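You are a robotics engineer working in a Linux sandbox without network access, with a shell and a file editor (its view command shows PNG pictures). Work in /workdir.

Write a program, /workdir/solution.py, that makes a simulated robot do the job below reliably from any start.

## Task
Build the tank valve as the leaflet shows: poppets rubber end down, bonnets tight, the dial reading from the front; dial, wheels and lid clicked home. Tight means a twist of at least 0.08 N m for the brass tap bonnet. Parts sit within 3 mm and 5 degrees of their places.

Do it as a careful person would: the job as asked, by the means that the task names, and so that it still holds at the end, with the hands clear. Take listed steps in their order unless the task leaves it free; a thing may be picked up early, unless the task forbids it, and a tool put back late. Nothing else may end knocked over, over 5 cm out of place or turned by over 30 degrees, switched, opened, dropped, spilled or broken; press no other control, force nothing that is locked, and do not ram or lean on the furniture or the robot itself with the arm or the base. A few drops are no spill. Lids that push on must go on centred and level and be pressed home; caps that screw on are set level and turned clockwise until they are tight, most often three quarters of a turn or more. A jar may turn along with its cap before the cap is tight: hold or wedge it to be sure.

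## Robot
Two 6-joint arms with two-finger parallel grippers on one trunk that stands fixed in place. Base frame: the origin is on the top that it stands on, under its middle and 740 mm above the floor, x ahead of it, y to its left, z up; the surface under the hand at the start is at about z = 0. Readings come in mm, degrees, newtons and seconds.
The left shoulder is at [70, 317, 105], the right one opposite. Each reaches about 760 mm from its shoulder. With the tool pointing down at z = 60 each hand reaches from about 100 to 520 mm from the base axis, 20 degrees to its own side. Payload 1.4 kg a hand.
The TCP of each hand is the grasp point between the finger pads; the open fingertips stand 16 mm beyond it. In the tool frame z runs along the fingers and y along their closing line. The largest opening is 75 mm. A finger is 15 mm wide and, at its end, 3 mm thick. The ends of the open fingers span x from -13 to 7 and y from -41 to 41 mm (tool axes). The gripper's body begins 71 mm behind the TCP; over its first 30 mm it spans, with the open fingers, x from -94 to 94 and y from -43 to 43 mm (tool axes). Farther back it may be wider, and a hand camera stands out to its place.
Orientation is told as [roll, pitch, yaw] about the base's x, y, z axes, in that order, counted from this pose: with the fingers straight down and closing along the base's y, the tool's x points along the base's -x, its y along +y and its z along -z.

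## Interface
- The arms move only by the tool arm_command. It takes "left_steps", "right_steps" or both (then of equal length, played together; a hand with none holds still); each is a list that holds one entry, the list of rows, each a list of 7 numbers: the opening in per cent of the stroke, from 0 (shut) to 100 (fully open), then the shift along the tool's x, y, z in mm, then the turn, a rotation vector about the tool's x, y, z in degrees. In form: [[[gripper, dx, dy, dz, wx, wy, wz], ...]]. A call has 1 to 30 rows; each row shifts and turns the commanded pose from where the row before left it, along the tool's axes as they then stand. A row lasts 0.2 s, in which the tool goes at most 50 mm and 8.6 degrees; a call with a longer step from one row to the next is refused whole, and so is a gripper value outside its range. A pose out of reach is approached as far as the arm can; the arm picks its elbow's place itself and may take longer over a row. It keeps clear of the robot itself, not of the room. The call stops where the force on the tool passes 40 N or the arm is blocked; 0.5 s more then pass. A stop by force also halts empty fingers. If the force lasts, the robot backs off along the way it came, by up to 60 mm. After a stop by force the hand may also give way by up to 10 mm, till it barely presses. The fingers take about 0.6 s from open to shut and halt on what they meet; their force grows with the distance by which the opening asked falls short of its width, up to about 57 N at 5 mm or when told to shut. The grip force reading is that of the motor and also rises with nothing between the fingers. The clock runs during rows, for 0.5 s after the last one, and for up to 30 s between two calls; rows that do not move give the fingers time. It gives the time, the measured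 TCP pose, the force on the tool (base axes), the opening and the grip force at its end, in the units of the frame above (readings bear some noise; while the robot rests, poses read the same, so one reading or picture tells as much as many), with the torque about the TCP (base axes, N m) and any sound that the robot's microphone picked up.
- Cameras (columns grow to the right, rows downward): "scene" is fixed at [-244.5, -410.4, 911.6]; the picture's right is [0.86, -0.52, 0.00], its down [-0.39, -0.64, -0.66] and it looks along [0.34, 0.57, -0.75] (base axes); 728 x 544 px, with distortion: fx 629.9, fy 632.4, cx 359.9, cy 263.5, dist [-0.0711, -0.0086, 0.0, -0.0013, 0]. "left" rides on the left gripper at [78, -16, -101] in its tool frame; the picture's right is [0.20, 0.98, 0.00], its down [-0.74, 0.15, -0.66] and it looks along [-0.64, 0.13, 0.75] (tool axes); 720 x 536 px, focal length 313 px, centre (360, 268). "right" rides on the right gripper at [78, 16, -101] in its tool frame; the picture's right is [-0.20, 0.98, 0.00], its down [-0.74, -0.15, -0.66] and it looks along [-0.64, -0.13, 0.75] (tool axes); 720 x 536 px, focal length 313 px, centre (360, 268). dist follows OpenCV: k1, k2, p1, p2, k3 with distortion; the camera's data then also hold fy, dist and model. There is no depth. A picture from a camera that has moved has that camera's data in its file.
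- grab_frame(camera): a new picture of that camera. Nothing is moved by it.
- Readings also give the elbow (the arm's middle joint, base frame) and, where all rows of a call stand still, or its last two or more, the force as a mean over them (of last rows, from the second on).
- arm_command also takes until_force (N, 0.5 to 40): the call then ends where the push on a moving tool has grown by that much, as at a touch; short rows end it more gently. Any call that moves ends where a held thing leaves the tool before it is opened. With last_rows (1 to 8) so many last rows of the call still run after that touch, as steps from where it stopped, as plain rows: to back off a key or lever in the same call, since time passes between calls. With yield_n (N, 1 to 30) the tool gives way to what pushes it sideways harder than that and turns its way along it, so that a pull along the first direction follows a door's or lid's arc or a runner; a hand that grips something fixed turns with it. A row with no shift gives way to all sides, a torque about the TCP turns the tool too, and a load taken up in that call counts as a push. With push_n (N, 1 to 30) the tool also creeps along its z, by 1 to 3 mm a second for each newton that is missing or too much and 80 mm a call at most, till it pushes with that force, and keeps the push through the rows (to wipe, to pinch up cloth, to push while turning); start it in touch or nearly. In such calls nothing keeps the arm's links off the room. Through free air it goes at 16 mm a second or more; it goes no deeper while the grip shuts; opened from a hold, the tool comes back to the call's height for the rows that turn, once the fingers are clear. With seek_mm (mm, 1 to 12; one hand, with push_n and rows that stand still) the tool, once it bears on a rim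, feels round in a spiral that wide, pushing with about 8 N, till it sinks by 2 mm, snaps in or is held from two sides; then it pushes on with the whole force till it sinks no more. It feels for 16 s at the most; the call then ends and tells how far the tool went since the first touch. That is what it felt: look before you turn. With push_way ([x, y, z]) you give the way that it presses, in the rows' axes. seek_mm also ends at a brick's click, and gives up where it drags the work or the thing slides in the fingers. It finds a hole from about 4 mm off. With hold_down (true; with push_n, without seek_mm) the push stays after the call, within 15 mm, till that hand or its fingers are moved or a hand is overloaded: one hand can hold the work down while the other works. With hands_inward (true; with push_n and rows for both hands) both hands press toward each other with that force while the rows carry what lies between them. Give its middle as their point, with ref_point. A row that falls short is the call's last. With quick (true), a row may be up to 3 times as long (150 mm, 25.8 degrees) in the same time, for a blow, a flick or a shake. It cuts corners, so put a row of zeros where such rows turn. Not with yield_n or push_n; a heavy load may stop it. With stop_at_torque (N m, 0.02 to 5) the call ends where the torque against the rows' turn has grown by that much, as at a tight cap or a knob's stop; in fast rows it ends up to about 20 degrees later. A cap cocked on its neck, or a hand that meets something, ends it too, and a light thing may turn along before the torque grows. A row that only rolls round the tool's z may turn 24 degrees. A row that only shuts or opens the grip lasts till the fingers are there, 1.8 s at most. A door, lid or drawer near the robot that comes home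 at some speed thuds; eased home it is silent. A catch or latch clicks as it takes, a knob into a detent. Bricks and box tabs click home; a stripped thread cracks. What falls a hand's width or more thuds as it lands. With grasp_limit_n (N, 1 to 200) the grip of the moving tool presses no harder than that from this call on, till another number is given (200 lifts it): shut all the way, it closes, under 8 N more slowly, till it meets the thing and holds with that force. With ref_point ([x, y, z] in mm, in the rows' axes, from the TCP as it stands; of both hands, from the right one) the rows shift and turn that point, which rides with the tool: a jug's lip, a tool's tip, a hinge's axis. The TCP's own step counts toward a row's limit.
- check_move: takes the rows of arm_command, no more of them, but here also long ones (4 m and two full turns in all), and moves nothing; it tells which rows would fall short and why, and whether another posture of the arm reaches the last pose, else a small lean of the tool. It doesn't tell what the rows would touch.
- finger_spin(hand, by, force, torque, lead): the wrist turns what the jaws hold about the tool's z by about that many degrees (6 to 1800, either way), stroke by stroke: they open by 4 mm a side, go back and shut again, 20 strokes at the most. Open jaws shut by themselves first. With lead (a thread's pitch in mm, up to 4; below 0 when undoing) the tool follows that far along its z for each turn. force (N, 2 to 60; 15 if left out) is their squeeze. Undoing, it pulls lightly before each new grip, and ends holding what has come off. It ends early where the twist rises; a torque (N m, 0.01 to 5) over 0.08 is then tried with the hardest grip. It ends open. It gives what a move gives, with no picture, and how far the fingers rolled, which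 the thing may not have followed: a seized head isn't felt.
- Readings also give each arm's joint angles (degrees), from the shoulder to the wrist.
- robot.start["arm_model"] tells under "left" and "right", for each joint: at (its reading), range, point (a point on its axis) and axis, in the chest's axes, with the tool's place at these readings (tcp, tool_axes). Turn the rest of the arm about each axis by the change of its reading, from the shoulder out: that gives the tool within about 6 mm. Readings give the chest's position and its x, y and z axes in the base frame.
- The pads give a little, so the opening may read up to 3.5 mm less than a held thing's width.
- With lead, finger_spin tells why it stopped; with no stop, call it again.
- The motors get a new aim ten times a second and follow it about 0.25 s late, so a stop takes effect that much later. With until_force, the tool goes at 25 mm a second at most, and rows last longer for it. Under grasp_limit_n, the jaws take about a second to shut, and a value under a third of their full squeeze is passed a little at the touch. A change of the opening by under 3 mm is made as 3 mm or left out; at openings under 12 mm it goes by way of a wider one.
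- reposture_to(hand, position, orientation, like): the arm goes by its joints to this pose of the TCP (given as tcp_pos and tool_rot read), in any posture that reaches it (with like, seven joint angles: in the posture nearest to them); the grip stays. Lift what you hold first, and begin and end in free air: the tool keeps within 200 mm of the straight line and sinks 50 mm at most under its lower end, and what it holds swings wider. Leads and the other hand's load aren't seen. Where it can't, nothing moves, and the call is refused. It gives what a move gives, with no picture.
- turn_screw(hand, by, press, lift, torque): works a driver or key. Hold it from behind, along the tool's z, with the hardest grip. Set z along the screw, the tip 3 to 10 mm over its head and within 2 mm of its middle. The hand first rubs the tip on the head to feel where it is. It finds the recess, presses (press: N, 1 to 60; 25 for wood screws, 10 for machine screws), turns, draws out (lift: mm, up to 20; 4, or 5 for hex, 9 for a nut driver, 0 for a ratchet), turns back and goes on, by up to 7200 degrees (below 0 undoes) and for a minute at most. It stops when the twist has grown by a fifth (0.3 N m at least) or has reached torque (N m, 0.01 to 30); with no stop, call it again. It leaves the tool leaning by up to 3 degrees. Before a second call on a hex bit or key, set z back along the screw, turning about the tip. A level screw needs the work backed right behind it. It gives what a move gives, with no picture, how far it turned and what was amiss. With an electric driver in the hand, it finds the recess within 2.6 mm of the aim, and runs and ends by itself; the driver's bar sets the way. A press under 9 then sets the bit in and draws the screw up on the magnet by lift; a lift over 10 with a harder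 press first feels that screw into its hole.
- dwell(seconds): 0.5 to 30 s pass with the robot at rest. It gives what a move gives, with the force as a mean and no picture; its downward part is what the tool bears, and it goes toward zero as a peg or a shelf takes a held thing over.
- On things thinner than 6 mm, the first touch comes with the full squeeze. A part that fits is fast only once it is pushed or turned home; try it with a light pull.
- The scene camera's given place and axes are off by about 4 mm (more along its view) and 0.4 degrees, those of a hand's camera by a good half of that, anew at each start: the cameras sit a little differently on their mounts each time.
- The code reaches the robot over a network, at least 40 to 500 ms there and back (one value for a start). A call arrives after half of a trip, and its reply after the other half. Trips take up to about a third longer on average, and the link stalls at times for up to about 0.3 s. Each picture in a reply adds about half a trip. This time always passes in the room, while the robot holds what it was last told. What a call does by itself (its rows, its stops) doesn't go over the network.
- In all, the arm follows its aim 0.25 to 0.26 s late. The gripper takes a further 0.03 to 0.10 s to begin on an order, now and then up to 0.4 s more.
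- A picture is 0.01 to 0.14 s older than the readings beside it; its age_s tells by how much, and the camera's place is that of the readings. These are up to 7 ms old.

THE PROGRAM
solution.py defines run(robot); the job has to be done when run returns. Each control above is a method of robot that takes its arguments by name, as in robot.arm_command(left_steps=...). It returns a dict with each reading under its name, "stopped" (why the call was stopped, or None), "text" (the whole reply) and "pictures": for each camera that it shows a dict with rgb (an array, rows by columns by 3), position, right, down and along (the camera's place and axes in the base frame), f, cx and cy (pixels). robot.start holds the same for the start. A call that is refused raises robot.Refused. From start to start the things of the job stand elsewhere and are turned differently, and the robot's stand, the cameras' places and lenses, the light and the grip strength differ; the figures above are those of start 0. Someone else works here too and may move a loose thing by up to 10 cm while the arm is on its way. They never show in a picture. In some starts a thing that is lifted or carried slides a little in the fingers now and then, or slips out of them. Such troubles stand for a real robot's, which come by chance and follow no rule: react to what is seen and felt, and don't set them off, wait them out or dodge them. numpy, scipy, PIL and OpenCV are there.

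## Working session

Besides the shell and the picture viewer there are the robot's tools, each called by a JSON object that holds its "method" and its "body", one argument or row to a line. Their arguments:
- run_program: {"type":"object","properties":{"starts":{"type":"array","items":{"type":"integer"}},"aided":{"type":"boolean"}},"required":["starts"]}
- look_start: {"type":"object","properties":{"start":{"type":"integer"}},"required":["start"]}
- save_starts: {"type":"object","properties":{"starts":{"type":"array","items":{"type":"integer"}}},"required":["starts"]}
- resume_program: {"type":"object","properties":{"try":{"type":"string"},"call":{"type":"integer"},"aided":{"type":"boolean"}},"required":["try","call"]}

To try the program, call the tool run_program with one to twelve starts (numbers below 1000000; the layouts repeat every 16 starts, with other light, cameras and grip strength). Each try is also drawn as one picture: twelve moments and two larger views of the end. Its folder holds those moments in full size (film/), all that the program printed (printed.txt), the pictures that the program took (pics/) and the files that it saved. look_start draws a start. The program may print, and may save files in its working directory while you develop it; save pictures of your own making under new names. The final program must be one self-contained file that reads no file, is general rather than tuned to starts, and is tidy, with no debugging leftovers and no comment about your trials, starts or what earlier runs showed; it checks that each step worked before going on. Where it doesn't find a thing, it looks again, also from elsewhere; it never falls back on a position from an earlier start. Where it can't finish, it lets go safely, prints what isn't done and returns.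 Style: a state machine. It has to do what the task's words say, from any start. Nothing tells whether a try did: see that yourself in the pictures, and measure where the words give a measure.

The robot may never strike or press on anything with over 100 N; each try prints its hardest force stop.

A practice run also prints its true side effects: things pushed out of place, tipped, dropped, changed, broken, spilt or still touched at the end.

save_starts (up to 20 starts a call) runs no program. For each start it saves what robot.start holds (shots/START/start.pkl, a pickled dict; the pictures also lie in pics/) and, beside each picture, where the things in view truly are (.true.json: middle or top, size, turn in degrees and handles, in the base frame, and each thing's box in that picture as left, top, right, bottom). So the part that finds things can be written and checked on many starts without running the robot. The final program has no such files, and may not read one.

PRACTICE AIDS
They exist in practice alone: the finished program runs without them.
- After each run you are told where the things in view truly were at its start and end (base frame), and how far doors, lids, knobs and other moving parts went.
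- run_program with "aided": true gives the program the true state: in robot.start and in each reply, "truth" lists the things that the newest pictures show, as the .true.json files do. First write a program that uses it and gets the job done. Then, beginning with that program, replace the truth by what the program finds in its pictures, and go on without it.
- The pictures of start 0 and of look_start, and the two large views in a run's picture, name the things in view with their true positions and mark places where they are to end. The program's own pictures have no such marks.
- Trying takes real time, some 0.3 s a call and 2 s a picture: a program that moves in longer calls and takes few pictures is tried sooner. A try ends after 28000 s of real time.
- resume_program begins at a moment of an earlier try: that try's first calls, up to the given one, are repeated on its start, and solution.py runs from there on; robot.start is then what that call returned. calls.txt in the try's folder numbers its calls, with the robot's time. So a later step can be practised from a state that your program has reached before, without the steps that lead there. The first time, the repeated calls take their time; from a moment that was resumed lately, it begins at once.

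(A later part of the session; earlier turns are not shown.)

```bash
cd /workdir; cat src/k_job.py
```

```text
# --------------------------------------------------------------------------------------
# The job, as a state machine. Each state is a method that returns the next state.
# --------------------------------------------------------------------------------------

State = enum.Enum("State", "FIND_VALVE CALIBRATE SURVEY PLAN APPROACH GRASP CARRY SET_DOWN INSERT "
                           "RELEASE CHECK SCREW PRESS ALIGN RECOVER FINISH END")

TIGHT, PITCH = 0.2, 1.25    # N m that a bonnet is turned to, and mm that it sinks in a turn
MOST_TURNS = 6
HOVER = 3.0                 # a part is lined up this far over what it goes into
MOST_SETBACKS, MOST_MOVES, MOST_LOOKS = 24, 40, 48      # for one step
MOST_TOUCHES = 4            # tries at making a placed part fast and true


class Job:
    def __init__(self, robot):
        self.robot = robot
        self.arms = [Arm(robot, "left"), Arm(robot, "right")]
        self.bench = Bench(self.arms)
        self.eyes, self.planner = Eyes(self.bench), Planner(self.bench)
        self.spotter = Spotter(self.bench, self.eyes)
        self.calibration = self.search = None
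        self.first_views = []               # those of the valve that the arms were calibrated by
        self.steps = list(LEAFLET_STEPS)    # those that are still to be done
        self.arm = self.arms[0]             # the one that is at work
        self.move = None                    # the one that is under way
        self.placed = None                  # a part that is on the valve, but not yet checked
        self.fast = False                   # whether that part has clicked, or is tight
        self.setbacks = self.moves = self.looks = self.touches = 0

    def run(self):
        state = State.FIND_VALVE
        while state is not State.END:
            try:
                state = getattr(self, state.name.lower())()
            except (Setback, self.robot.Refused) as trouble:
                print("Setback:", trouble)
                self.setbacks += 1
                state = (State.RECOVER if self.setbacks <= MOST_SETBACKS + 3 else
                         State.FINISH if self.setbacks <= MOST_SETBACKS + 6 else State.END)
        print("Not done: " + ", ".join(step.title for step in self.steps) if self.steps else "The valve is built.")

    @property
    def step(self):
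        return self.steps[0]

    def park(self, arm):
        if np.abs(arm.joints - PARKED).max() > 8:
            self.bench.travel(arm, PARKED)

    def go(self, arm, joints):
        """Move an arm, with the other one out of the way."""
        for other in self.arms:
            if other is not arm:
                self.park(other)
        self.arm = arm
        self.bench.travel(arm, np.ravel(joints))

    def look_from_elsewhere(self, arm, point, tried, room=20):
        """A picture of a point on the valve, from joint angles unlike those tried so far."""
        options = np.zeros((0, 6))
        for distances in ((180, 290), (290, 400), (400, 560)):
            if len(options) < 25:
                options = np.vstack([options, self.bench.vantages(arm, point, distances, room=room, alone=True)])
        if not len(options):
            raise Setback(f"the {arm.name} hand cannot look at the valve")
        tried.append(max(options, key=lambda option: min([route_length(option, [old]) for old in tried], default=0)
                         - 0.25 * route_length(arm.joints, [option])))
        arm.opening = 15
        self.go(arm, tried[-1])
        return arm.look()

    def overview(self):
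        return View(self.robot.grab_frame(camera="scene")["pictures"]["scene"])

    # Getting to know the bench --------------------------------------------------------

    def find_valve(self):
        views = [View(self.robot.start["pictures"]["scene"])]
        for arm in self.arms:
            if arm.opening == STROKE:
                arm.find_fingers()
            arm.opening = 15
            self.bench.travel(arm, PARKED + (35 * (self.setbacks % 3), 0, 0, 0, 0, 0))
        views.append(self.overview())
        fit = max(map(find_valve, views), key=lambda fit: fit.quality)
        if fit.quality < 0.5:
            fit = max((find_valve(arm.look(), (20, 20, 20, 5, 5, 8)) for arm in self.arms), key=lambda fit: fit.quality)
        if fit.quality < 0.5:
            raise Setback("the valve is not to be seen")
        valve = self.bench.valve = Thing(VALVE, flat(*fit.pose[:2, 3], 0, yaw_of(fit.pose)), True)
        fit = max((find_leaflet(view, valve.pose) for view in views), key=lambda fit: fit.quality)
        self.bench.things += [valve, Thing(LEAFLET, flat(*fit.pose[:2, 3], 0, yaw_of(fit.pose)), True)]
        self.calibration = Calibration(self.arms, valve)
        return State.CALIBRATE

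    def calibrate(self):
        valve = self.bench.valve
        for arm in self.arms:
            tried = [joints for joints, *_ in arm.sightings]
            while len(arm.sightings) < 7:
                if len(tried) > len(arm.sightings) + 4:
                    raise Setback(f"the {arm.name} hand's camera does not see the valve")
                view = self.look_from_elsewhere(arm, carry(valve.pose, (0, 0, 55)), tried,
                                                45 if len(arm.sightings) < 3 else 20)
                fit = see_valve(view, valve.pose)
                if fit.quality > 0.58:
                    self.calibration.add(arm, view, fit)
                    self.first_views.append((arm, view))
                view.maps.clear()
        self.search = Search(self.bench, valve.middle, [(480, 1.0)])
        for arm, view in self.first_views:
            view.camera = arm.frames(view.joints)[-1][0] @ arm.mount
        self.first_views.sort(key=lambda each: each[1].camera[2, 3])
        while self.first_views:
            self.take_in(self.first_views.pop()[1])
        self.take_in(self.overview())
        return State.SURVEY

    def take_in(self, view):
        """Learn what a picture tells of the loose things."""
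        for thing in self.spotter.review(view):
            self.miss(thing)
        self.search.looked(view, self.spotter.discover(view))

    def miss(self, thing, fallen=False):
        """Begin a search for a thing that is not where it was."""
        if thing in self.bench.things:
            self.bench.things.remove(thing)
        if fallen:
            self.spotter.upset.add(thing.kind)
            self.spotter.fallen.add(thing.kind)
        self.search = Search(self.bench, thing.middle, [(130, 1.0), (260, 0.2), (600, 0.04)],
                             thing.kind in self.spotter.fallen)
        self.looks = 0

    def survey(self):
        missing = set(self.bench.missing()) - {BLOCK}
        if self.placed or not missing or self.looks >= MOST_LOOKS / 3 and self.bench.find(self.step.kind):
            return State.PLAN
        if self.looks >= MOST_LOOKS:
            print(f"The {self.step.title} is nowhere to be seen.")
            return State.FINISH
        self.looks += 1
        if self.looks == 8:
            self.spotter.upset |= missing
        if self.looks == MOST_LOOKS // 2:
            self.spotter.fallen |= missing
            self.search = Search(self.bench, self.bench.valve.middle, [(130, 2.0), (600, 1.0)], True)
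        arm, joints = self.search.next_look()
        arm.opening = 15
        self.go(arm, joints)
        if self.looks % 4 == 0:
            self.take_in(self.overview())
        self.take_in(arm.look())
        return State.SURVEY

    # Fetching a part ------------------------------------------------------------------

    def plan(self):
        self.moves += 1
        if self.moves > MOST_MOVES:
            return State.FINISH
        if self.placed:
            return State.CHECK
        self.move = self.planner.plan(self.step, self.bench.find(self.step.kind))
        if self.move is None:
            for thing in self.bench.find(self.step.kind):
                self.miss(thing)
            raise Setback(f"no arm can bring the {self.step.title} to its place")
        return State.APPROACH

    def approach(self):
        arm, thing, grip, start = self.move.arm, self.move.thing, self.move.grip, self.move.start
        arm.opening, thing.pose = min(grip.width + PLAY, STROKE), start
        self.go(arm, arm.joints_for(raised(start @ grip.tool, LIFT)))
        view = arm.look()
        there = self.spotter.confirm(thing, view)
        gone = self.spotter.review(view, skip=thing) + [thing] * (not there)
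        change = to_step(inverse(start @ grip.spot) @ thing.pose @ grip.spot)
        if not gone and norm(change[:3]) < 8 and norm(change[3:]) < 7:
            return State.GRASP
        self.planner.failed.append((arm, start @ grip.tool))
        self.move, thing.pose = None, first_of(at_rest(thing.kind, thing.pose), thing.pose)
        for each in gone:
            self.miss(each)
        if gone:
            self.take_in(view)
        return State.SURVEY

    def grasp(self):
        arm, thing, grip = self.arm, self.move.thing, self.move.grip
        tool = thing.pose @ grip.tool
        arm.glide(raised(tool, 25))
        if not arm.glide(tool, 5, until_force=12):
            arm.settle(tool, (0, 0, FINGERTIP), 1.2, 3)
        if arm.short_of(tool) > 4:
            raise Setback(f"the fingers did not get down to the {thing.kind.name}")
        held = inverse(arm.tool) @ thing.pose
        arm.set_fingers(0, grasp_limit_n=thing.kind.squeeze)
        if not grip.width - 4.5 < arm.width < grip.width + 3.5 or arm.width < 0.7:
            self.spotter.misgrips += [thing.middle] * (arm.width < 0.7)
            self.spotter.upset.add(thing.kind)
            raise Setback(f"the fingers did not close on the {thing.kind.name}")
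        held = shifted(held, (0, -(held @ grip.spot)[1, 3], 0))
        arm.load = Load(thing, grip, held, held, arm.width)
        arm.rise(LIFT, 10)
        self.see_load(arm.look(), aside=1.0)
        self.check_hold()
        arm.load.taken = arm.load.pose
        return State.CARRY

    def see_load(self, view, aside=0.3):
        """See how the held part sits in the fingers."""
        load, fit = self.arm.load, self.eyes.fit_load(self.arm, view, aside)
        if fit.quality > POOR_FIT:
            load.thing.pose = faced(load.thing.kind, view, fit.pose)
            load.pose = inverse(self.arm.tool) @ load.thing.pose

    def check_hold(self):
        """A part that has slid much on its way to the valve has to be taken anew."""
        shift, tilt = self.arm.load.slide
        if self.move.final and (shift > 4.5 or tilt > 12):
            raise Setback(f"the {self.move.thing.kind.name} has slid in the fingers")

    def carry(self):
        arm, move = self.arm, self.move
        if move.final:
            self.go(arm, arm.joints_for(raised(move.goal, self.step.clear - self.step.release) @ inverse(arm.load.pose)))
            return State.INSERT
        self.go(arm, arm.joints_for(raised(self.planner.landing(move), LIFT)))
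        return State.SET_DOWN

    def let_go(self, lift):
        arm, load = self.arm, self.arm.load
        arm.load = self.move = None
        arm.relax()
        load.thing.pose = arm.tool @ load.pose
        arm.set_fingers(load.grip.width + LET_GO)
        arm.rise(lift)

    def set_down(self):
        arm, thing = self.arm, self.move.thing
        self.see_load(arm.look())
        tool = self.planner.landing(self.move)
        arm.glide(raised(tool, 10), 5, until_force=12)
        arm.settle(raised(tool, 7), (0, 0, FINGERTIP), 2.0, 1)
        for force in (5, 9):
            arm.glide(raised(tool, -5), 2, until_force=force)
            if arm.tool[2, 3] < tool[2, 3] + 2:
                break
        if arm.tool[2, 3] > tool[2, 3] + 7:
            raise Setback(f"the {thing.kind.name} does not get down to the bench there")
        self.spotter.upset.add(thing.kind)
        self.let_go(LIFT)
        thing.pose = first_of(at_rest(thing.kind, thing.pose), thing.pose)
        return State.SURVEY

    # Putting it in --------------------------------------------------------------------

    def see_base(self, view):
        base = self.bench.base(self.step)
        return self.eyes.fit(base, [view], base.pose, slack_about(pose((0, 0, 70)), (2, 2, 2, 0.4, 0.4, 0.6))).pose

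    def sight_seat(self):
        """Look at the held part and at its base. Returns the part's pose at height zero over its place."""
        view = self.arm.look()
        self.see_load(view)
        return self.step.seat(self.see_base(view), 0, self.move.goal)

    def insert(self):
        arm, step, load = self.arm, self.step, self.arm.load
        tool_at = lambda height: seat @ pose(UP * height) @ inverse(load.pose)
        height = lambda: (inverse(seat) @ arm.tool @ load.pose)[2, 3]
        seat, arm.clicked = self.sight_seat(), False
        self.check_hold()
        entered = max(step.mouth - 3, step.release + 1)
        for level in np.arange(step.clear, step.mouth + HOVER + 10, -25):
            arm.settle(tool_at(level), load.pose[:3, 3], 2.5, 1)
        arm.glide(tool_at(step.mouth + HOVER), 5, until_force=10)
        for attempt in range(5):
            seat = self.sight_seat()
            self.check_hold()
            if attempt > 1:
                seat = seat @ pose(ring(0.3 * attempt, 0, corners=3, phase=heading(inverse(seat) @ arm.tool[:, 0]))[attempt % 3])
            arm.settle(tool_at(step.mouth + HOVER - 1), load.pose[:3, 3], 0.5)
            arm.glide(tool_at(entered - 2), 2, until_force=7)
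            seat = self.sight_seat()
            if height() > entered:
                arm.seek(5)
                seat = self.sight_seat()
            for force in (7, 10, 14):
                if step.release + 2 < height() < entered:
                    arm.glide(tool_at(step.release - force / 2.5), 2, until_force=force)
                    arm.relax()
            if step.press and height() < entered:
                arm.press(step.press)
            if not arm.clicked and height() > step.release + 1:
                seat = self.sight_seat()
            if arm.clicked and step.press or height() < step.release + (1 if step.press else 2):
                return State.RELEASE
            arm.glide(raised(arm.tool, step.mouth + HOVER - height()), 3)
        raise Setback(f"the {step.title} does not go in")

    def release(self):
        step, thing, like = self.step, self.move.thing, self.move.goal
        self.placed, self.touches, thing.seated = thing, 0, True
        try:
            self.let_go(step.clear - step.release)
        finally:
            self.fast = bool(step.press) and self.arm.clicked
            thing.pose = step.seat(self.bench.base(step).pose, step.release if step.kind is BONNET else step.home, like)
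        return State.CHECK

    # Making it fast -------------------------------------------------------------------

    def reach_placed(self, grips, play, sweeps=(0,)):
        """Bring a hand over the placed part. Returns the part's axis as it is seen from there."""
        thing, step, base = self.placed, self.step, self.bench.base(self.step)
        seat = step.seat(base.pose, (step.release + step.home) / 2, thing.pose)
        self.touches += 1
        self.move = move = self.planner.handle(thing, seat, grips, play, sweeps)
        if move is None:
            raise Setback(f"no hand gets at the {step.title}")
        move.arm.opening = move.grip.width + play
        self.go(move.arm, move.arm.joints_for(raised(seat @ move.grip.tool, HAND_LIFT)))
        return self.see_base(move.arm.look()) @ inverse(base.pose) @ seat

    def take_placed(self, tool, squeeze):
        """Bring the open fingers to a pose round the placed part, and close them."""
        arm, width = self.arm, self.move.grip.width
        if arm.short_of(tool) > 4:
            arm.glide(tool, 5, until_force=12)
        if arm.short_of(tool) < 8:
            arm.settle(tool, (0, 0, FINGERTIP), 1.0, 3)
        if arm.short_of(tool) > 4:
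            raise Setback(f"the fingers met something beside the {self.step.title}")
        arm.set_fingers(0, grasp_limit_n=squeeze)
        if abs(arm.width - width) > 4.5:
            raise Setback(f"the fingers did not close on the {self.step.title}")

    def leave_placed(self):
        self.arm.rise(HAND_LIFT)
        self.move = None
        return State.CHECK

    def screw(self):
        axis = self.reach_placed([grip for grip in BONNET.grips if grip.width < 23], 12, (-140, -80))
        arm, move = self.arm, self.move
        first, stroke = axis @ move.grip.tool, 20 + yaw_of(inverse(move.start) @ move.goal)
        for _ in range(round(MOST_TURNS * 360 / abs(stroke))):
            self.take_placed(first, 20)
            if arm.swing(axis, stroke, PITCH, TIGHT / 2):
                arm.set_fingers(0, grasp_limit_n=BONNET.squeeze)
                self.fast = arm.swing(axis, -20, PITCH, TIGHT, 2.0)
            arm.set_fingers(move.grip.width + 12)
            if self.fast:
                break
            arm.swing(axis, yaw_of(first @ inverse(arm.tool)))
        return self.leave_placed()

    def press(self):
        top = self.placed.kind.shape.size[2]
        axis = self.reach_placed(pinches((0, 0, top), 0, range(0, 360, 30), (0,)), 0)
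        arm, tool = self.arm, axis @ self.move.grip.tool
        arm.clicked = False
        arm.settle(raised(tool, 6), (0, 0, FINGERTIP), 1.0)
        arm.glide(raised(tool, -4), 2, until_force=7)
        arm.press(self.step.press + 5)
        self.fast = arm.clicked
        return self.leave_placed()

    def align(self):
        error = yaw_of(inverse(self.bench.valve.pose) @ self.placed.pose)
        axis = self.reach_placed([grip for grip in DIAL.grips if grip.cost < 3], 10, (-error,))
        self.take_placed(axis @ self.move.grip.tool, DIAL.squeeze)
        self.arm.swing(axis, -error, 0, 0.4, 2.0)
        self.arm.set_fingers(self.move.grip.width + 10)
        return self.leave_placed()

    def judge(self, view):
        """What a picture tells of the placed part: its fit, and its step from where it is to end."""
        thing, step, base = self.placed, self.step, self.bench.base(self.step)
        view.camera = base.pose @ inverse(self.see_base(view)) @ view.camera
        fit = self.eyes.fit_seated(thing, view)
        fit.pose = self.spotter.marked(thing, view, fit.pose)
        return fit, to_step(inverse(step.seat(base.pose, step.home, fit.pose)) @ fit.pose)

    def check(self):
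        thing, step, tried, fits = self.placed, self.step, [self.arm.joints], []
        for attempt in range(3):
            fit, off = self.judge(self.look_from_elsewhere(self.arm, thing.middle, tried) if attempt else self.arm.look())
            fits.append(fit)
            tilt = angle_between(fit.pose[:3, 2], UP)
            if fit.quality < POOR_FIT or norm(off[:2]) > 2.5 or tilt > 4.5 or off[2] > 8:
                continue
            loose = (step.press or step.kind is BONNET) and (off[2] > 2 or not self.fast)
            if self.touches < MOST_TOUCHES and (loose or step.kind is DIAL and abs(off[5]) > 2):
                thing.pose = fit.pose
                return State.ALIGN if not loose else State.PRESS if step.press else State.SCREW
            if off[2] < (1 if loose else 2.5) and abs(off[5]) < 5:
                if loose:
                    print(f"The {step.title} is in its place, but was not felt to get fast.")
                thing.pose, self.placed = fit.pose, None
                self.steps.pop(0)
                self.setbacks = self.moves = 0
                self.planner.failed.clear()
                return State.SURVEY if self.steps else State.FINISH
        fit = max(fits, key=lambda fit: fit.quality)
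        thing.pose, thing.seated, self.placed = fit.pose, False, None
        self.spotter.upset.add(thing.kind)
        if fit.quality < GOOD_FIT:
            self.miss(thing, fallen=True)
        raise Setback(f"the {step.title} does not sit right")

    # Getting out of trouble -----------------------------------------------------------

    def recover(self):
        arm, move = self.arm, self.move
        if arm.load and arm.slipped:
            move.thing.pose = arm.tool @ arm.load.pose
            if move.final and apart(move.thing.pose, move.goal) < 5 and move.thing.pose[2, 3] < self.step.mouth + 5:
                return State.RELEASE
            arm.load = None
            self.miss(move.thing, fallen=True)
        elif move:
            self.planner.failed.append((move.arm, (move.goal if arm.load else move.start) @ move.grip.tool))
        if arm.load:
            self.move = self.planner.put_down(move)
            if move.final and apart(arm.tool @ arm.load.pose, move.goal) < 20:
                arm.rise(self.step.clear - (arm.tool @ arm.load.pose)[2, 3])
            return State.CARRY
        self.move = None
        if move and self.bench.room(arm, arm.joints, arm.width)[0][0] < 10:
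            arm.set_fingers(max(arm.opening, arm.width + LET_GO, move.grip.width + LET_GO))
            arm.rise(30)
        if self.setbacks >= MOST_SETBACKS or not self.steps:
            return State.FINISH
        return State.SURVEY if self.search else State.CALIBRATE if self.calibration else State.FIND_VALVE

    def finish(self):
        if self.arm.load:
            self.arm.lower()
            self.let_go(LIFT)
        for arm in sorted(self.arms, key=lambda arm: arm.tool[2, 3]):
            self.park(arm)
        return State.END


def run(robot):
    Job(robot).run()
```

```bash
cd /workdir; cat src/g_bench.py src/j_search.py; cat dev/g3.py dev/g1.py
```

```text
# --------------------------------------------------------------------------------------
# What stands on the bench, and ways for the arms that keep clear of it.
# --------------------------------------------------------------------------------------

PARKED = np.array([0.0, -20, 58, 80, 90, 0])
TALLEST_PART, SMALL_PART = 80.0, 45.0
BENCH_LOW, BENCH_HIGH = (-380.0, -770.0), (440.0, 680.0)    # from the valve; walls are behind and to the right
FAR = 60.0      # gaps wider than this are not told apart


def ball_gaps(balls, others):
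    """For each row of balls, the least gap to the others (one set, or a set for each row)."""
    spans = np.linalg.norm(balls[:, :, None, :3] - others[..., None, :, :3], axis=-1)
    return (spans - balls[:, :, None, 3] - others[..., None, :, 3]).min(axis=(1, 2))


class Bench:
    def __init__(self, arms):
        self.arms = arms
        self.things = [Thing(STAND, np.eye(4), seated=True)]
        self.valve = None
        self.ground = []        # places where things have stood
        self.dice = np.random.default_rng(0)

    def find(self, kind, seated=False):
        return [thing for thing in self.things if thing.kind is kind and thing.seated == seated]

    def missing(self):
        return [kind for kind, count in LOOSE_THINGS.items()
                if sum(thing.kind is kind for thing in self.things) < count]

    @property
    def unseen_height(self):
        """Up to here things may stand that are not known."""
        return TALLEST_PART if HOUSING in self.missing() else SMALL_PART

    def base(self, step):
        return self.find(step.base, seated=True)[0]

    def within(self, points):
        """Which points lie where loose things can be: on the bench, and not behind the leaflet."""
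        places = carry(inverse(self.valve.pose), points)[..., :2]
        inside = ((places - 10 > BENCH_LOW) & (places + 10 < BENCH_HIGH)).all(axis=-1)
        for leaflet in self.find(LEAFLET, seated=True):
            x, y, _ = np.moveaxis(carry(inverse(leaflet.pose), points), -1, 0)
            inside &= (x < -95) | (np.abs(y) > 205)
        return inside

    def floor(self, points):
        """The height of the bench, or of the known things on it, under each point."""
        places = np.reshape(points, (-1, 3)) * (1, 1, 0)
        heights = np.zeros(len(places))
        for thing in self.things:
            if thing.kind not in (STAND, LEAFLET) and (thing.seated or thing.kind is BLOCK):
                local, shape = inverse(thing.pose), thing.kind.shape
                near = np.flatnonzero(np.linalg.norm((places - thing.middle)[:, :2], axis=1) < shape.radius)
                for solid in shape.solids:
                    shares = solid.crossing(carry(local, places[near]), carry(local, thing.middle + UP * 1e5), 0.0)
                    heights[near] = np.maximum(heights[near], shares * 1e5)
        return heights.reshape(np.shape(points)[:-1])

    def carries(self, support, thing):
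        """Whether a thing lies on the valve or the block, or against it."""
        return (support.seated and support.kind is not LEAFLET or support.kind is BLOCK) and support.kind.shape.distance(
            carry(inverse(support.pose), thing.middle[None]))[0] < thing.kind.shape.radius

    def gap(self, point, skip=()):
        return self.gaps(np.r_[point, 0][None], skip)

    def free_spots(self, thing, count=14):
        """Places with room for a thing, within the stretch of bench that things were seen on."""
        anchors = [self.valve.pose[:2, 3]] + [foot(arm.side)[:2, 3] for arm in self.arms]
        outline = ConvexHull(np.array(self.ground + anchors)).equations
        spots = np.array([(x, y, 20.0) for x in range(120, 520, 30) for y in range(-510, 511, 30)])
        spots = spots[(spots[:, :2] @ outline[:, :2].T + outline[:, 2]).max(axis=1) < 0]
        room = np.min([other.kind.shape.distance(carry(inverse(other.pose), spots))
                       for other in self.things if other is not thing], axis=0)
        room -= norm(thing.kind.shape.size[:2]) / 2
        found = []
        for index in np.argsort(-room):
            if room[index] > 20 and all(norm(spots[index, :2] - spot) > 65 for spot in found):
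                found.append(spots[index, :2])
        return found[:count]

    def gaps(self, balls, skip=()):
        """For each row of balls, the least gap to the things and to the walls."""
        centres, radii = balls[..., :3].reshape(-1, 3), balls[..., 3].ravel()
        gaps = np.full(len(centres), FAR)
        if self.valve:
            x, y, _ = carry(inverse(self.valve.pose), centres).T
            gaps = np.minimum(gaps, np.minimum(BENCH_HIGH[0] - x, y - BENCH_LOW[1]) - radii)
        for thing in self.things:
            if thing in skip:
                continue
            shape, local = thing.kind.shape, carry(inverse(thing.pose), centres)
            near = np.flatnonzero(shape.box_distance(local) - radii < np.minimum(gaps, FAR / 2))
            if len(near):
                gaps[near] = np.minimum(gaps[near], shape.distance(local[near]) - radii[near])
        return gaps.reshape(balls.shape[:-1]).min(axis=-1)

    def room(self, arm, joints, width, skip=(), load=None, alone=False):
        """For each row of joint angles: the arm's gap to things, and its height over the bench.

        alone: reckon with the other arm parked, wherever it is now.
        """
        *body, tools = arm.frames(joints)
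        hand = gripper_balls(arm.side, round(width))
        if load:
            skin, skip = carry(load.pose, load.thing.kind.shape.skin), [load.thing]
            hand = np.vstack([hand, np.c_[skin, np.ones(len(skin))]])
        hand = place_balls(tools, hand)
        body = [place_balls(frames, balls) for frames, balls in zip(body, LINK_BALLS)]
        moving = np.concatenate([hand] + body[1:], axis=1)
        coarse = moving[:, (moving[0, :, 3] > 7) | (np.arange(moving.shape[1]) % 5 == 0)]
        other = next(each for each in self.arms if each is not arm)
        *others, other_tool = other.frames(PARKED if alone else other.joints)
        other_hand = gripper_balls(other.side, round(other.width))
        standing = np.vstack([place_balls(f, balls)[0] for f, balls in zip(others, LINK_BALLS)]
                             + [place_balls(other_tool, other_hand[other_hand[:, 3] > 12][::2])[0]])
        gaps = [self.gaps(moving, skip), ball_gaps(coarse, standing),
                ball_gaps(hand[:, hand[0, :, 3] > 7], body[0])]
        return np.min(gaps, axis=0), (moving[..., 2] - moving[..., 3]).min(axis=1)

    def risen(self, arm, joints, height):
        """Joint angles that lift the tool to a height, leaning outward as far as that takes."""
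        tool = arm.frames(joints)[-1][0]
        if tool[2, 3] >= height:
            return joints
        outward = unit((tool[:3, 3] - foot(arm.side)[:3, 3]) * (1, 1, 0))
        options = arm.joints_for([
            pose(np.r_[tool[:2, 3], height] - outward * pull, turn(np.cross(outward, UP) * lean) @ tool[:3, :3])
            for lean in range(0, 70, 6) for pull in (0, 30, 70)])
        options = options[joint_room(options) > 3]
        return options[np.abs(options - joints).sum(axis=1).argmin()] if len(options) else joints

    def usual_routes(self, arm, goal):
        """Lists of waypoints to a goal: straight, by way of greater heights, and with the arm folded."""
        routes = [[goal]]
        for height in (120, 160, 210, 270):
            first, last = self.risen(arm, arm.joints, height), self.risen(arm, goal, height)
            routes += [[first, goal], [last, goal], [first, last, goal]]
        for share in (0.3, 0.6, 1.0):
            fold = share * np.array([0, 1, 1, 1, 0.5, 0])
            routes.append([first, first + (PARKED - first) * fold, last + (PARKED - last) * fold, last, goal])
        return routes

    def detour(self, start, goal, free):
        """Waypoints round what is in the way, from random trees that grow from both ends till they meet."""
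        trees = [[[start]], [[goal]]]
        lowest, highest = np.min([start, goal, PARKED], axis=0) - 15, np.max([start, goal, PARKED], axis=0) + 15
        for count in range(300):
            target = np.clip(self.dice.uniform(lowest - count / 4, highest + count / 4), JOINT_LOW + 8, JOINT_HIGH - 8)
            for tree in trees[::1 if count % 2 else -1]:
                chain = tree[np.abs([chain[-1] - target for chain in tree]).sum(axis=1).argmin()]
                path = joint_path([chain[-1], target], 2.5)
                clear = np.r_[free(path), False].argmin()
                target = target if clear == len(path) else path[int(0.8 * clear)]
                tree.append(chain + [target])
            if clear == len(path):
                points, route = trees[0][-1] + trees[1][-1][::-1], [start]
                while route[-1] is not goal:
                    route.append(next((point for point in points[:0:-1]
                                       if free(joint_path([route[-1], point], 2.5)).all()), goal))
                return route[1:]
        return [goal]

    def route(self, arm, goal):
        """Waypoints from where the arm is to the goal, with as much room as is to be had."""
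        def room(path):
            gap, height = self.room(arm, path, max(arm.width, arm.opening), load=arm.load)
            return np.minimum(gap * (0.6 if arm.load else 1.0), height - self.unseen_height), height

        def cost(route):
            gap, height = room(joint_path([arm.joints, *route], 2.0))
            costs = height / 15 if arm.load else 20 * np.maximum(1 - height / TALLEST_PART, 0)
            costs += 35 * np.maximum(1 - gap / wanted, 0) ** 2 + 200 * np.maximum(1 - 3 * gap / wanted, 0)
            return route_length(arm.joints, route) + costs.sum() if gap.min() > least else math.inf

        wanted = 15 if len(arm.sightings) > 2 else 40
        least = min(wanted / 3, room(np.array([arm.joints, goal]))[0].min() - 1.5)
        best = min(self.usual_routes(arm, goal), key=cost)
        if cost(best) == math.inf:
            best = min((self.detour(arm.joints, goal, lambda path: room(path)[0] > least + margin)
                        for margin in (0.2, 0.2, 1.0)), key=cost)
        return best if cost(best) < math.inf else None

    def travel(self, arm, goal):
        def short_by():
            step = to_step(inverse(arm.tool) @ arm.frames(goal)[-1][0])
            return max(norm(step[:3]), 2 * norm(step[3:]))

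        if short_by() < 5:
            return
        waypoints = self.route(arm, goal) if joint_room(goal) > 0 else None
        if waypoints is None:
            raise Setback(f"there is no clear way for the {arm.name} arm")
        stopped = arm.follow(waypoints)
        if not stopped and (short_by() > 8 or norm(arm.force) > 6):
            arm.pause()
        if stopped or short_by() > 15:
            raise Setback(f"the {arm.name} arm did not arrive ({stopped})")

    def vantages(self, arm, target, distances, count=1500, room=25.0, alone=False):
        """Rows of joint angles from which the camera looks down on a point, past the fingers."""
        draw = lambda low, high: self.dice.uniform(low, high, count)
        bearing = heading(target - foot(arm.side)[:3, 3])
        tools = (hinges(2, bearing + draw(-30, 30)) @ hinges(1, -draw(-15, 85))
                 @ hinges(0, draw(-40, 40)) @ hinges(2, draw(-115, 115)) @ pose(rotation=DOWNWARD))
        rays = unit(np.c_[draw(-0.15, 0.15), draw(-0.5, -0.38), np.ones(count)])
        spots = carry(arm.mount, rays * draw(*distances)[:, None])
        tools[:, :3, 3] = target - np.einsum("nij,nj->ni", tools[:, :3, :3], spots)
        joints = arm.joints_for(tools)
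        steep = unit((tools @ arm.mount)[:, :3, 3] - target)[:, 2] > 0.55
        joints = joints[steep & (joint_room(joints) > 6)][:120]
        if not len(joints):
            return joints
        gap, height = self.room(arm, joints, max(arm.width, arm.opening), alone=alone)
        return joints[(gap > room) & (height > self.unseen_height + room)]


def route_length(start, waypoints):
    legs = np.abs(np.diff([start, *waypoints], axis=0)) * (1.3, 1.3, 1, 0.7, 0.7, 0.7)
    return float(np.linalg.norm(legs, axis=1).sum())



# --------------------------------------------------------------------------------------
# Where to look next for things that are missing.
# --------------------------------------------------------------------------------------

class Search:
    """The hope that a missing thing is at each of some places: cells of the bench, and leads."""

    def __init__(self, bench, centre, spreads, fallen=False):
        """spreads: pairs of a distance from the centre and the hope for a cell within it."""
        self.bench = bench
        cells = CELLS[::6, ::6].reshape(-1, 3)
        reach = np.min([np.linalg.norm(cells - foot(arm.side)[:3, 3], axis=1) for arm in bench.arms], axis=0)
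        cells = cells[(reach < 780) & bench.within(cells)]
        self.places = cells + np.outer(12 + fallen * bench.floor(cells), UP)
        away = np.linalg.norm(cells[:, :2] - centre[:2], axis=1)
        self.hope = sum(share / (1 + (away / radius) ** 8) for radius, share in spreads)
        self.limits = np.full(len(cells), 5.0 if fallen else 8.0)   # the doubt at which a look tells nothing
        self.sides = np.zeros_like(cells)                           # from where a lead was last seen
        self.kinds = [None] * len(cells)

    def chances(self, camera):
        """How likely a hand's camera at a pose is to show well enough what is at each place."""
        local, eye = carry(inverse(camera), self.places), camera[:3, 3]
        x, y = (local[:, :2] / np.maximum(local[:, 2:], 1)).T
        open_sight = (np.abs(x) < 1.05) & (-0.78 < y) & (y < 0.5) & ((y < -0.2) | (np.abs(x) > 0.45 + 0.6 * y))
        fresh = np.where(np.sum(unit(eye - self.places) * self.sides, axis=1) < 0.9, 1.0, 0.4)
        return open_sight * fresh * np.clip(2 - 2 * doubt_from(eye, self.places) / self.limits, 0, 1)

    def looked(self, view, leads):
        if view.joints is not None:
            shown = view.shows(carry(inverse(view.camera), self.places))
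            self.hope *= 1 - self.chances(view.camera) * np.where(shown, 0.85, 0.4)
        for lead in leads:
            kind, place = lead.thing.kind, lead.thing.middle
            near = np.flatnonzero(np.linalg.norm(self.places - place, axis=1) < 35)
            index = next((index for index in near if self.kinds[index] is kind), len(self.kinds))
            if index == len(self.kinds):
                self.places, self.sides = np.vstack([self.places, place]), np.vstack([self.sides, UP])
                self.hope, self.limits = np.r_[self.hope, 700 * (lead.score - LIKELY) + 10], np.r_[self.limits, 3.5]
                self.kinds.append(kind)
            elif lead.thing.doubt < 2.5:
                self.places[index], self.hope[index] = place, 3 * self.hope[index]
            self.sides[index] = unit(view.camera[:3, 3] - place)

    def next_look(self):
        """The arm and the joint angles that promise the most for the way."""
        missing = [None] + self.bench.missing()
        taken = self.bench.gaps(np.c_[self.places, np.zeros(len(self.places))][:, None]) < 1
        hope = self.hope * [kind in missing for kind in self.kinds] * ~taken + 1e-12
        options = []
        for index in self.bench.dice.choice(len(hope), 8, p=hope ** 1.5 / np.sum(hope ** 1.5)):
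            for arm in self.bench.arms:
                rows = self.bench.vantages(arm, self.places[index], (170, 400), 400, alone=True)[:25]
                for joints, tool in zip(rows, arm.frames(rows)[-1] if len(rows) else ()):
                    gain = hope @ self.chances(tool @ arm.mount)
                    options.append((gain / (400 + route_length(arm.joints, [joints])), arm, joints))
        if not options:
            self.hope **= 0.5
            raise Setback("no arm can look where things may be")
        return max(options, key=lambda option: option[0])[1:]

from g1 import *
b=setup(10); P=Planner(b)
print([ (g.width,round(heading(g.tool[:3,1])),round(angle_between(g.tool[:3,2],-UP))) for g in STUB.grips if g.cost>=ROUGH][::6])
def pk(t): return [(arm.name,int(np.isfinite(p).sum()),float(p.min().round(1))) for arm in b.arms for p in [P.picks(arm,t)]]
for s in LEAFLET_STEPS:
    if s.kind is HOUSING: print('before housing: stubs',[pk(t) for t in b.find(STUB)])
    if s.kind in (HOUSING,STUB):
        seat=s.seat(b.base(s).pose,s.release); goals=np.array([seat@x for x in s.kind.turns]); th=b.find(s.kind)
        print(s.title,'picks',[pk(t) for t in th])
        for arm in b.arms:
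            c=P.drops(arm,th[0],goals,s.kind.grips,s.clear-s.release,True).min(0); g=s.kind.grips[c.argmin()]
            print('   ',arm.name,'goal grips',np.isfinite(c).sum(),'best %.1f'%c.min(),g.width,round(angle_between(g.tool[:3,2],-UP)))
    t=b.find(s.kind)[-1 if s.kind is not STUB else 0]
    if s.kind is not STUB: t.pose=s.seat(b.base(s).pose,s.home); t.seated=True
from lib import *
from multiprocessing import Pool
K={k.name:k for k in list(KINDS.values())+[VALVE,STAND]}
def setup(st):
    r=FakeRobot(st); arms=[Arm(r,'left'),Arm(r,'right')]; b=Bench(arms)
    for a in arms: a.joints=PARKED.copy(); a.sightings=[0]*7
    b.things+=[Thing(K[n],p,K[n] in (VALVE,LEAFLET)) for n,p in pickle.load(open('/workdir/dev/layouts.pkl','rb'))[st] if K[n] is not STAND]; b.valve=b.things[1]
    b.ground=[t.pose[:2,3] for t in b.things[2:] if t.kind is not LEAFLET]
    return b
def describe(step,m):
    tp=m.start@m.grip.tool; tq=m.goal@m.grip.tool
    return f'  {step.title:16s} {m.arm.name:5s} cost {m.cost:5.1f} from {m.thing.pose[:2,3].round()} tilt {angle_between(tp[:3,2],-UP):.0f}/{angle_between(tq[:3,2],-UP):.0f} w {m.grip.width} bite {m.grip.bite} {"" if m.final else "RELAY "+str(m.goal[:3,3].round())+" %.0f>%.0f"%(angle_between(m.start[:3,2],UP),angle_between(m.goal[:3,2],UP))}'
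def do_step(b,P,step,out,only=None):
    """returns the number of moves, 0 if none"""
    for k in range(6):
        th=[only] if only else b.find(step.kind)
        t=time.time(); m=P.plan(step,th)
        if m is None: out.append(f'  {step.title}: NO PLAN {[to_step(x.pose) for x in th]} {time.time()-t:.1f}s'); break
        if not m.final or m.cost>15 or time.time()-t>3 or only: out.append(describe(step,m)+f' {time.time()-t:.1f}s')
        m.thing.pose=m.goal
        if m.final: m.thing.seated=True; m.thing.pose=step.seat(b.base(step).pose,step.home,m.goal); return k+1
    th[0].pose=step.seat(b.base(step).pose,step.home); th[0].seated=True; return 0
def go(st):
    b=setup(st); P=Planner(b); out=[f'== {st} valve {to_step(b.valve.pose)}']
    for step in LEAFLET_STEPS: do_step(b,P,step,out)
    return '\n'.join(out)
if __name__=='__main__':
    with Pool(2) as p:
        for o in p.imap(go,[int(a) for a in sys.argv[1:]] or range(16)): print(o)
```

```bash
cd /workdir; cat src/f_arm.py
```

```text
# --------------------------------------------------------------------------------------
# One arm: its calls to the robot, and the errors of its readings.
# --------------------------------------------------------------------------------------

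class Setback(Exception):
    """A step did not go as planned."""


@dataclass
class Load:
    thing: Thing
    grip: Grip
    pose: np.ndarray    # in the tool's frame
    taken: np.ndarray   # the same when it was taken
    width: float        # what the opening read then

    @property
    def pinch(self):
        return pose((0, 0, FINGERTIP - self.grip.bite))

    @property
    def slide(self):
        """How far it has shifted and turned at the pinch since it was taken."""
        step = to_step(inverse(self.pinch) @ self.pose @ inverse(self.taken) @ self.pinch)
        return norm(step[:3]), norm(step[3:])


class Arm:
    """Poses are true ones unless they are called readings. joints are what the motors tell."""

    def __init__(self, robot, name):
        self.robot, self.name = robot, name
        self.side = 1 if name == "right" else -1
        self.clicked = False    # whether something was heard to click home, and not to pop out again
        self.note(robot.start)
        self.opening = STROKE
        self.offsets, self.mount, self.stand = np.zeros(6), camera_mount(self.side), np.eye(4)
        self.sightings = []     # of the valve: joints, the camera in the valve's frame, weights
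        self.tcp_seen = None    # in the camera's frame
        self.load = None

    def note(self, reply):
        rotation = Rotation.from_euler("xyz", reply[self.name + "_tool_rot"], degrees=True)
        self.reading = pose(reply[self.name + "_tcp_pos"], rotation.as_matrix() @ DOWNWARD)
        self.joints = np.delete(np.array(reply[self.name + "_joint angles"], float), 2)
        finer = solve_joints(self.side, self.reading)[0]
        if np.abs(finer - self.joints).max() < 1:
            self.joints = finer
        self.width = float(reply[self.name + "_grip_width"])
        self.force = np.array(reply[self.name + "_contact_force"], float)
        for sound in re.findall(r"\b(snap|click|pop)s?\b", reply.get("text", "").partition("heard")[2]):
            self.clicked = sound != "pop"

    def frames(self, joints):
        joints = joints + self.offsets
        return [self.stand @ frame for frame in links(self.side, joints + sag(joints))]

    def joints_for(self, tools):
        joints = solve_joints(self.side, inverse(self.stand) @ np.asarray(tools))
        return joints - sag(joints) - self.offsets

    @property
    def tool(self):
        return self.frames(self.joints)[-1][0]

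    @property
    def camera(self):
        return self.tool @ self.mount

    @property
    def slipped(self):
        return self.width < self.load.width - max(2.0, 0.2 * self.load.width)

    def look(self):
        view = View(self.robot.grab_frame(camera=self.name)["pictures"][self.name])
        view.camera, view.joints = self.camera, self.joints
        if self.load:
            self.load.thing.pose = self.tool @ self.load.pose
        view.hand = [(gripper_shape(round(self.width)), inverse(self.mount), 1.5)]
        return view

    # Calibration ----------------------------------------------------------------------

    def find_fingers(self):
        """See where the camera sits on the hand, from the outline of the open fingers."""
        view, nominal = self.look(), camera_mount(self.side)
        view.camera, view.hand = nominal, []
        shape = finger_edges(self.side, self.width)
        depths = [pose(nominal[:3, 2] * depth) for depth in range(-9, 10, 2)]
        (_, start), = search_shape(view, shape, depths, level_shifts(6, 0.6) @ nominal[:3, :3].T, 1)
        fit = fit_shape(shape, start, [view], [5, 5, 5, .1, .1, .1], (4, 3, 2, 1.5))
        if fit.quality > 0.55:
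            self.tcp_seen = carry(inverse(nominal), fit.pose[:3, 3])
        return self.tcp_seen is not None

    def assume(self, errors, tilt):
        """Take on errors of the joints' zeros, the camera's mount and the foot. The foot's shift
        is told by the error that it leaves at the home pose, where the readings are about true."""
        self.offsets, self.mount = errors[:6], camera_mount(self.side) @ from_step(errors[6:12])
        self.stand = pose(rotation=turn(np.r_[tilt + errors[15:17], 0]))
        home = links(self.side, HOME)[-1][0, :3, 3] + errors[12:15]
        self.stand = shifted(self.stand, home - self.frames(HOME)[-1][0, :3, 3])

    def misses(self, valve):
        """What the arm's errors leave unexplained of all that its camera saw, in spreads."""
        found = [] if self.tcp_seen is None else (inverse(self.mount)[:3, 3] - self.tcp_seen) / 0.25
        if not self.sightings:
            return found
        joints, seen, weights = map(np.array, zip(*self.sightings))
        off = seen @ np.linalg.inv(self.frames(joints)[-1] @ self.mount) @ valve
        steps = np.c_[off[:, :3, 3], Rotation.from_matrix(off[:, :3, :3]).as_rotvec(degrees=True)]
        return np.r_[found, np.einsum("nij,nj->ni", weights, steps).ravel()]

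    # Moves ----------------------------------------------------------------------------

    def send(self, readings, **options):
        """Command the poses, one a row. Returns why the robot stopped early, if it did."""
        rows = [[100 * self.opening / STROKE] + to_step(inverse(before) @ after).round(3).tolist()
                for before, after in zip([self.reading] + readings, readings)]
        for part in np.array_split(rows, math.ceil(len(rows) / 30)):
            reply = self.robot.arm_command(**{self.name + "_steps": [part.tolist()]}, **options)
            self.note(reply)
            if reply["stopped"]:
                break
        if self.load and self.slipped:
            raise Setback(f"the {self.load.thing.kind.name} has slipped out of the fingers")
        return reply["stopped"]

    def follow(self, waypoints):
        """Go through rows of joint angles, evenly in between, and ease in and out."""
        path = joint_path([self.joints, *waypoints], 1.0)
        tools = links(self.side, path)[-1]
        turns = np.einsum("nij,nij->n", tools[1:, :3, :3], tools[:-1, :3, :3])
        effort = np.maximum(np.linalg.norm(np.diff(tools[:, :3, 3], axis=0), axis=1) / 40,
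                            np.degrees(np.arccos(np.clip((turns - 1) / 2, -1, 1))) / 7.5)
        effort = np.r_[0, np.cumsum(effort + 1e-6)] * (1.6 if self.load else 1.0)
        paces = np.r_[0.4, 0.7, np.ones(max(0, math.ceil(effort[-1] - 1.9))), 0.55, 0.25]
        marks = np.cumsum(paces) / paces.sum() * effort[-1]
        rows = np.stack([np.interp(marks, effort, column) for column in path.T], axis=1)
        return self.send(list(links(self.side, rows)[-1]))

    def reaches(self, tool):
        return joint_room(self.joints_for(tool))[0] > 0

    def glide(self, tool, pace=15.0, **options):
        """Go straight to a pose, by so many mm a row."""
        if not self.reaches(tool):
            raise Setback(f"the {self.name} arm cannot reach that pose")
        step = to_step(inverse(self.reading) @ links(self.side, self.joints_for(tool))[-1][0])
        count = max(1, math.ceil(max(norm(step[:3]) / pace, norm(step[3:]) / 5)))
        return self.send([self.reading @ from_step(step * k / count) for k in range(1, count + 1)],
                         **options)

    def settle(self, tool, point, within, tries=5):
        """Correct the hand's pose until a point of it is where it would be with the tool at that pose."""
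        for _ in range(tries):
            if norm((carry(tool, point) - carry(self.tool, point)) * (1, 1, 0.3)) < within:
                break
            self.glide(tool)

    def short_of(self, tool):
        """How far the fingertips are from where they would be with the tool at a pose."""
        return norm(carry(tool, UP * FINGERTIP) - carry(self.tool, UP * FINGERTIP))

    def lower(self):
        """Go straight down until the hand bears on something, as far as the arm reaches."""
        while self.reaches(raised(self.tool, -20)) and self.tool[2, 3] > 0:
            height = self.tool[2, 3]
            if self.glide(raised(self.tool, -20), 4, until_force=8) or self.tool[2, 3] > height - 5:
                break

    def rise(self, height, pace=8.0):
        """Go straight up, as far as the arm reaches."""
        while height > 3 and not self.reaches(raised(self.tool, height)):
            height -= 3
        if height > 3:
            self.glide(raised(self.tool, height), pace)

    def set_fingers(self, opening, **options):
        self.opening = float(np.clip(opening, 0, STROKE))
        return self.send([self.reading] * 3, **options)

    def pause(self):
        self.note(self.robot.dwell(seconds=1.5))

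    def relax(self):
        """Give way to the force on the hand, so that it does not spring when it lets go."""
        for _ in range(3):
            if norm(self.force) > 6:
                self.glide(shifted(self.tool, self.force / 3), 3)

    def press(self, force):
        """Press straight down, harder and harder up to a force, until there is a click."""
        for push in force * np.array([0.45, 0.75, 1.0]):
            if not self.clicked:
                self.glide(raised(self.tool, -6 - 0.8 * push), 2.5, until_force=push)
                self.relax()

    def seek(self, width):
        """Feel round under the held part for the hole that it has missed."""
        self.send([self.reading] * 3, push_n=9, seek_mm=width, push_way=(-self.tool[2, :3]).round(3).tolist())
        self.relax()

    def swing(self, axis, angle, pitch=0.0, torque=None, pace=7.5):
        """Turn the hand about the z of a frame, by so many degrees a row, along a thread with a pitch.
        Returns whether the twist rose to the torque."""
        angles = np.linspace(0, angle, math.ceil(abs(angle) / pace + 0.01) + 1)[1:]
        joints = self.joints_for([axis @ flat(0, 0, pitch * yaw / 360, yaw) @ inverse(axis) @ self.tool for yaw in angles])
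        if joint_room(joints).min() <= 0:
            raise Setback(f"the {self.name} arm cannot turn that far")
        stopped = self.send(list(links(self.side, joints)[-1]), **({"stop_at_torque": torque} if torque else {}))
        if stopped and "torque" not in stopped:
            raise Setback(f"the {self.name} hand was stopped as it turned ({stopped})")
        return bool(stopped)


class Calibration:
    """The errors of both arms and the valve's place, as all sights of the valve show them."""

    ARM_SPREAD = [1.5, 1.5, 1.5, 4, 3, 4, 2, 2, 4, .3, .3, .3, 1.5, 1.5, 1.5, .25, .25]
    SPREAD = np.array([12, 12, 1.5, 1, 1.2] + 2 * ARM_SPREAD)      # valve, tilt, arms

    def __init__(self, arms, valve):
        self.arms, self.valve, self.first_pose = arms, valve, valve.pose
        self.errors = np.zeros(len(self.SPREAD))

    def misses(self, errors):
        self.valve.pose = self.first_pose @ flat(errors[0], errors[1], 0, errors[2])
        for arm, own in zip(self.arms, errors[5:].reshape(2, -1)):
            arm.assume(own, errors[3:5])
        return np.concatenate([errors / self.SPREAD] + [arm.misses(self.valve.pose) for arm in self.arms])

    def add(self, arm, view, fit):
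        spread = np.linalg.inv(fit.information + 1e-4 * np.eye(6)) + np.diag([.2] * 3 + [.01] * 3)
        arm.sightings.append((view.joints, inverse(fit.pose) @ view.camera,
                              np.linalg.cholesky(np.linalg.inv(spread)).T))
        self.errors = least_squares(self.misses, self.errors, loss="soft_l1", f_scale=2.0,
                                    x_scale=self.SPREAD, ftol=1e-3).x
        self.misses(self.errors)


def joint_path(waypoints, spacing):
    """Rows of joint angles along straight legs, at most a spacing apart."""
    legs = [np.linspace(a, b, math.ceil(np.abs(b - a).max() / spacing) + 1)[1:]
            for a, b in zip(waypoints, waypoints[1:])]
    return np.vstack([waypoints[0], *legs, waypoints[-1]])
```

{"method": "look_start", "body": {
  "start": 10
}}

```text
clock: 0.0
left_tcp_pos: [293.1, 376.6, 130.9]
left_tool_rot: [0.0, 0.0, 0.2]
left_contact_force: [-0.8, 0.0, 0.7]
left_wrist_torque: [-0.01, -0.02, 0.04]
left_grip_width: 75.0
left_grasp_force: 0.0
left_joint angles: [-15.5, 3.3, 0.0, 99.8, 76.8, 89.9, -15.3]
left_elbow: [94.1, 309.1, 369.1]
right_tcp_pos: [399.2, -297.6, 130.7]
right_tool_rot: [0.2, -0.4, -0.1]
right_contact_force: [-1.0, -0.4, 0.2]
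right_wrist_torque: [0.02, 0.03, 0.01]
right_grip_width: 75.0
right_grasp_force: 0.1
right_joint angles: [0.3, 24.9, 0.0, 72.9, 81.9, 89.8, 0.4]
right_elbow: [191.1, -298.9, 344.9]
chest position: [0.1, 0.1, 105.0]
chest axes: [[1.0, 0.0, 0.0], [0.0, 1.0, 0.0], [0.0, 0.0, 1.0]]
pictures: runs/022_start10/pics/000_scene.png, runs/022_start10/pics/000_right.png, runs/022_start10/pics/000_left.png
```

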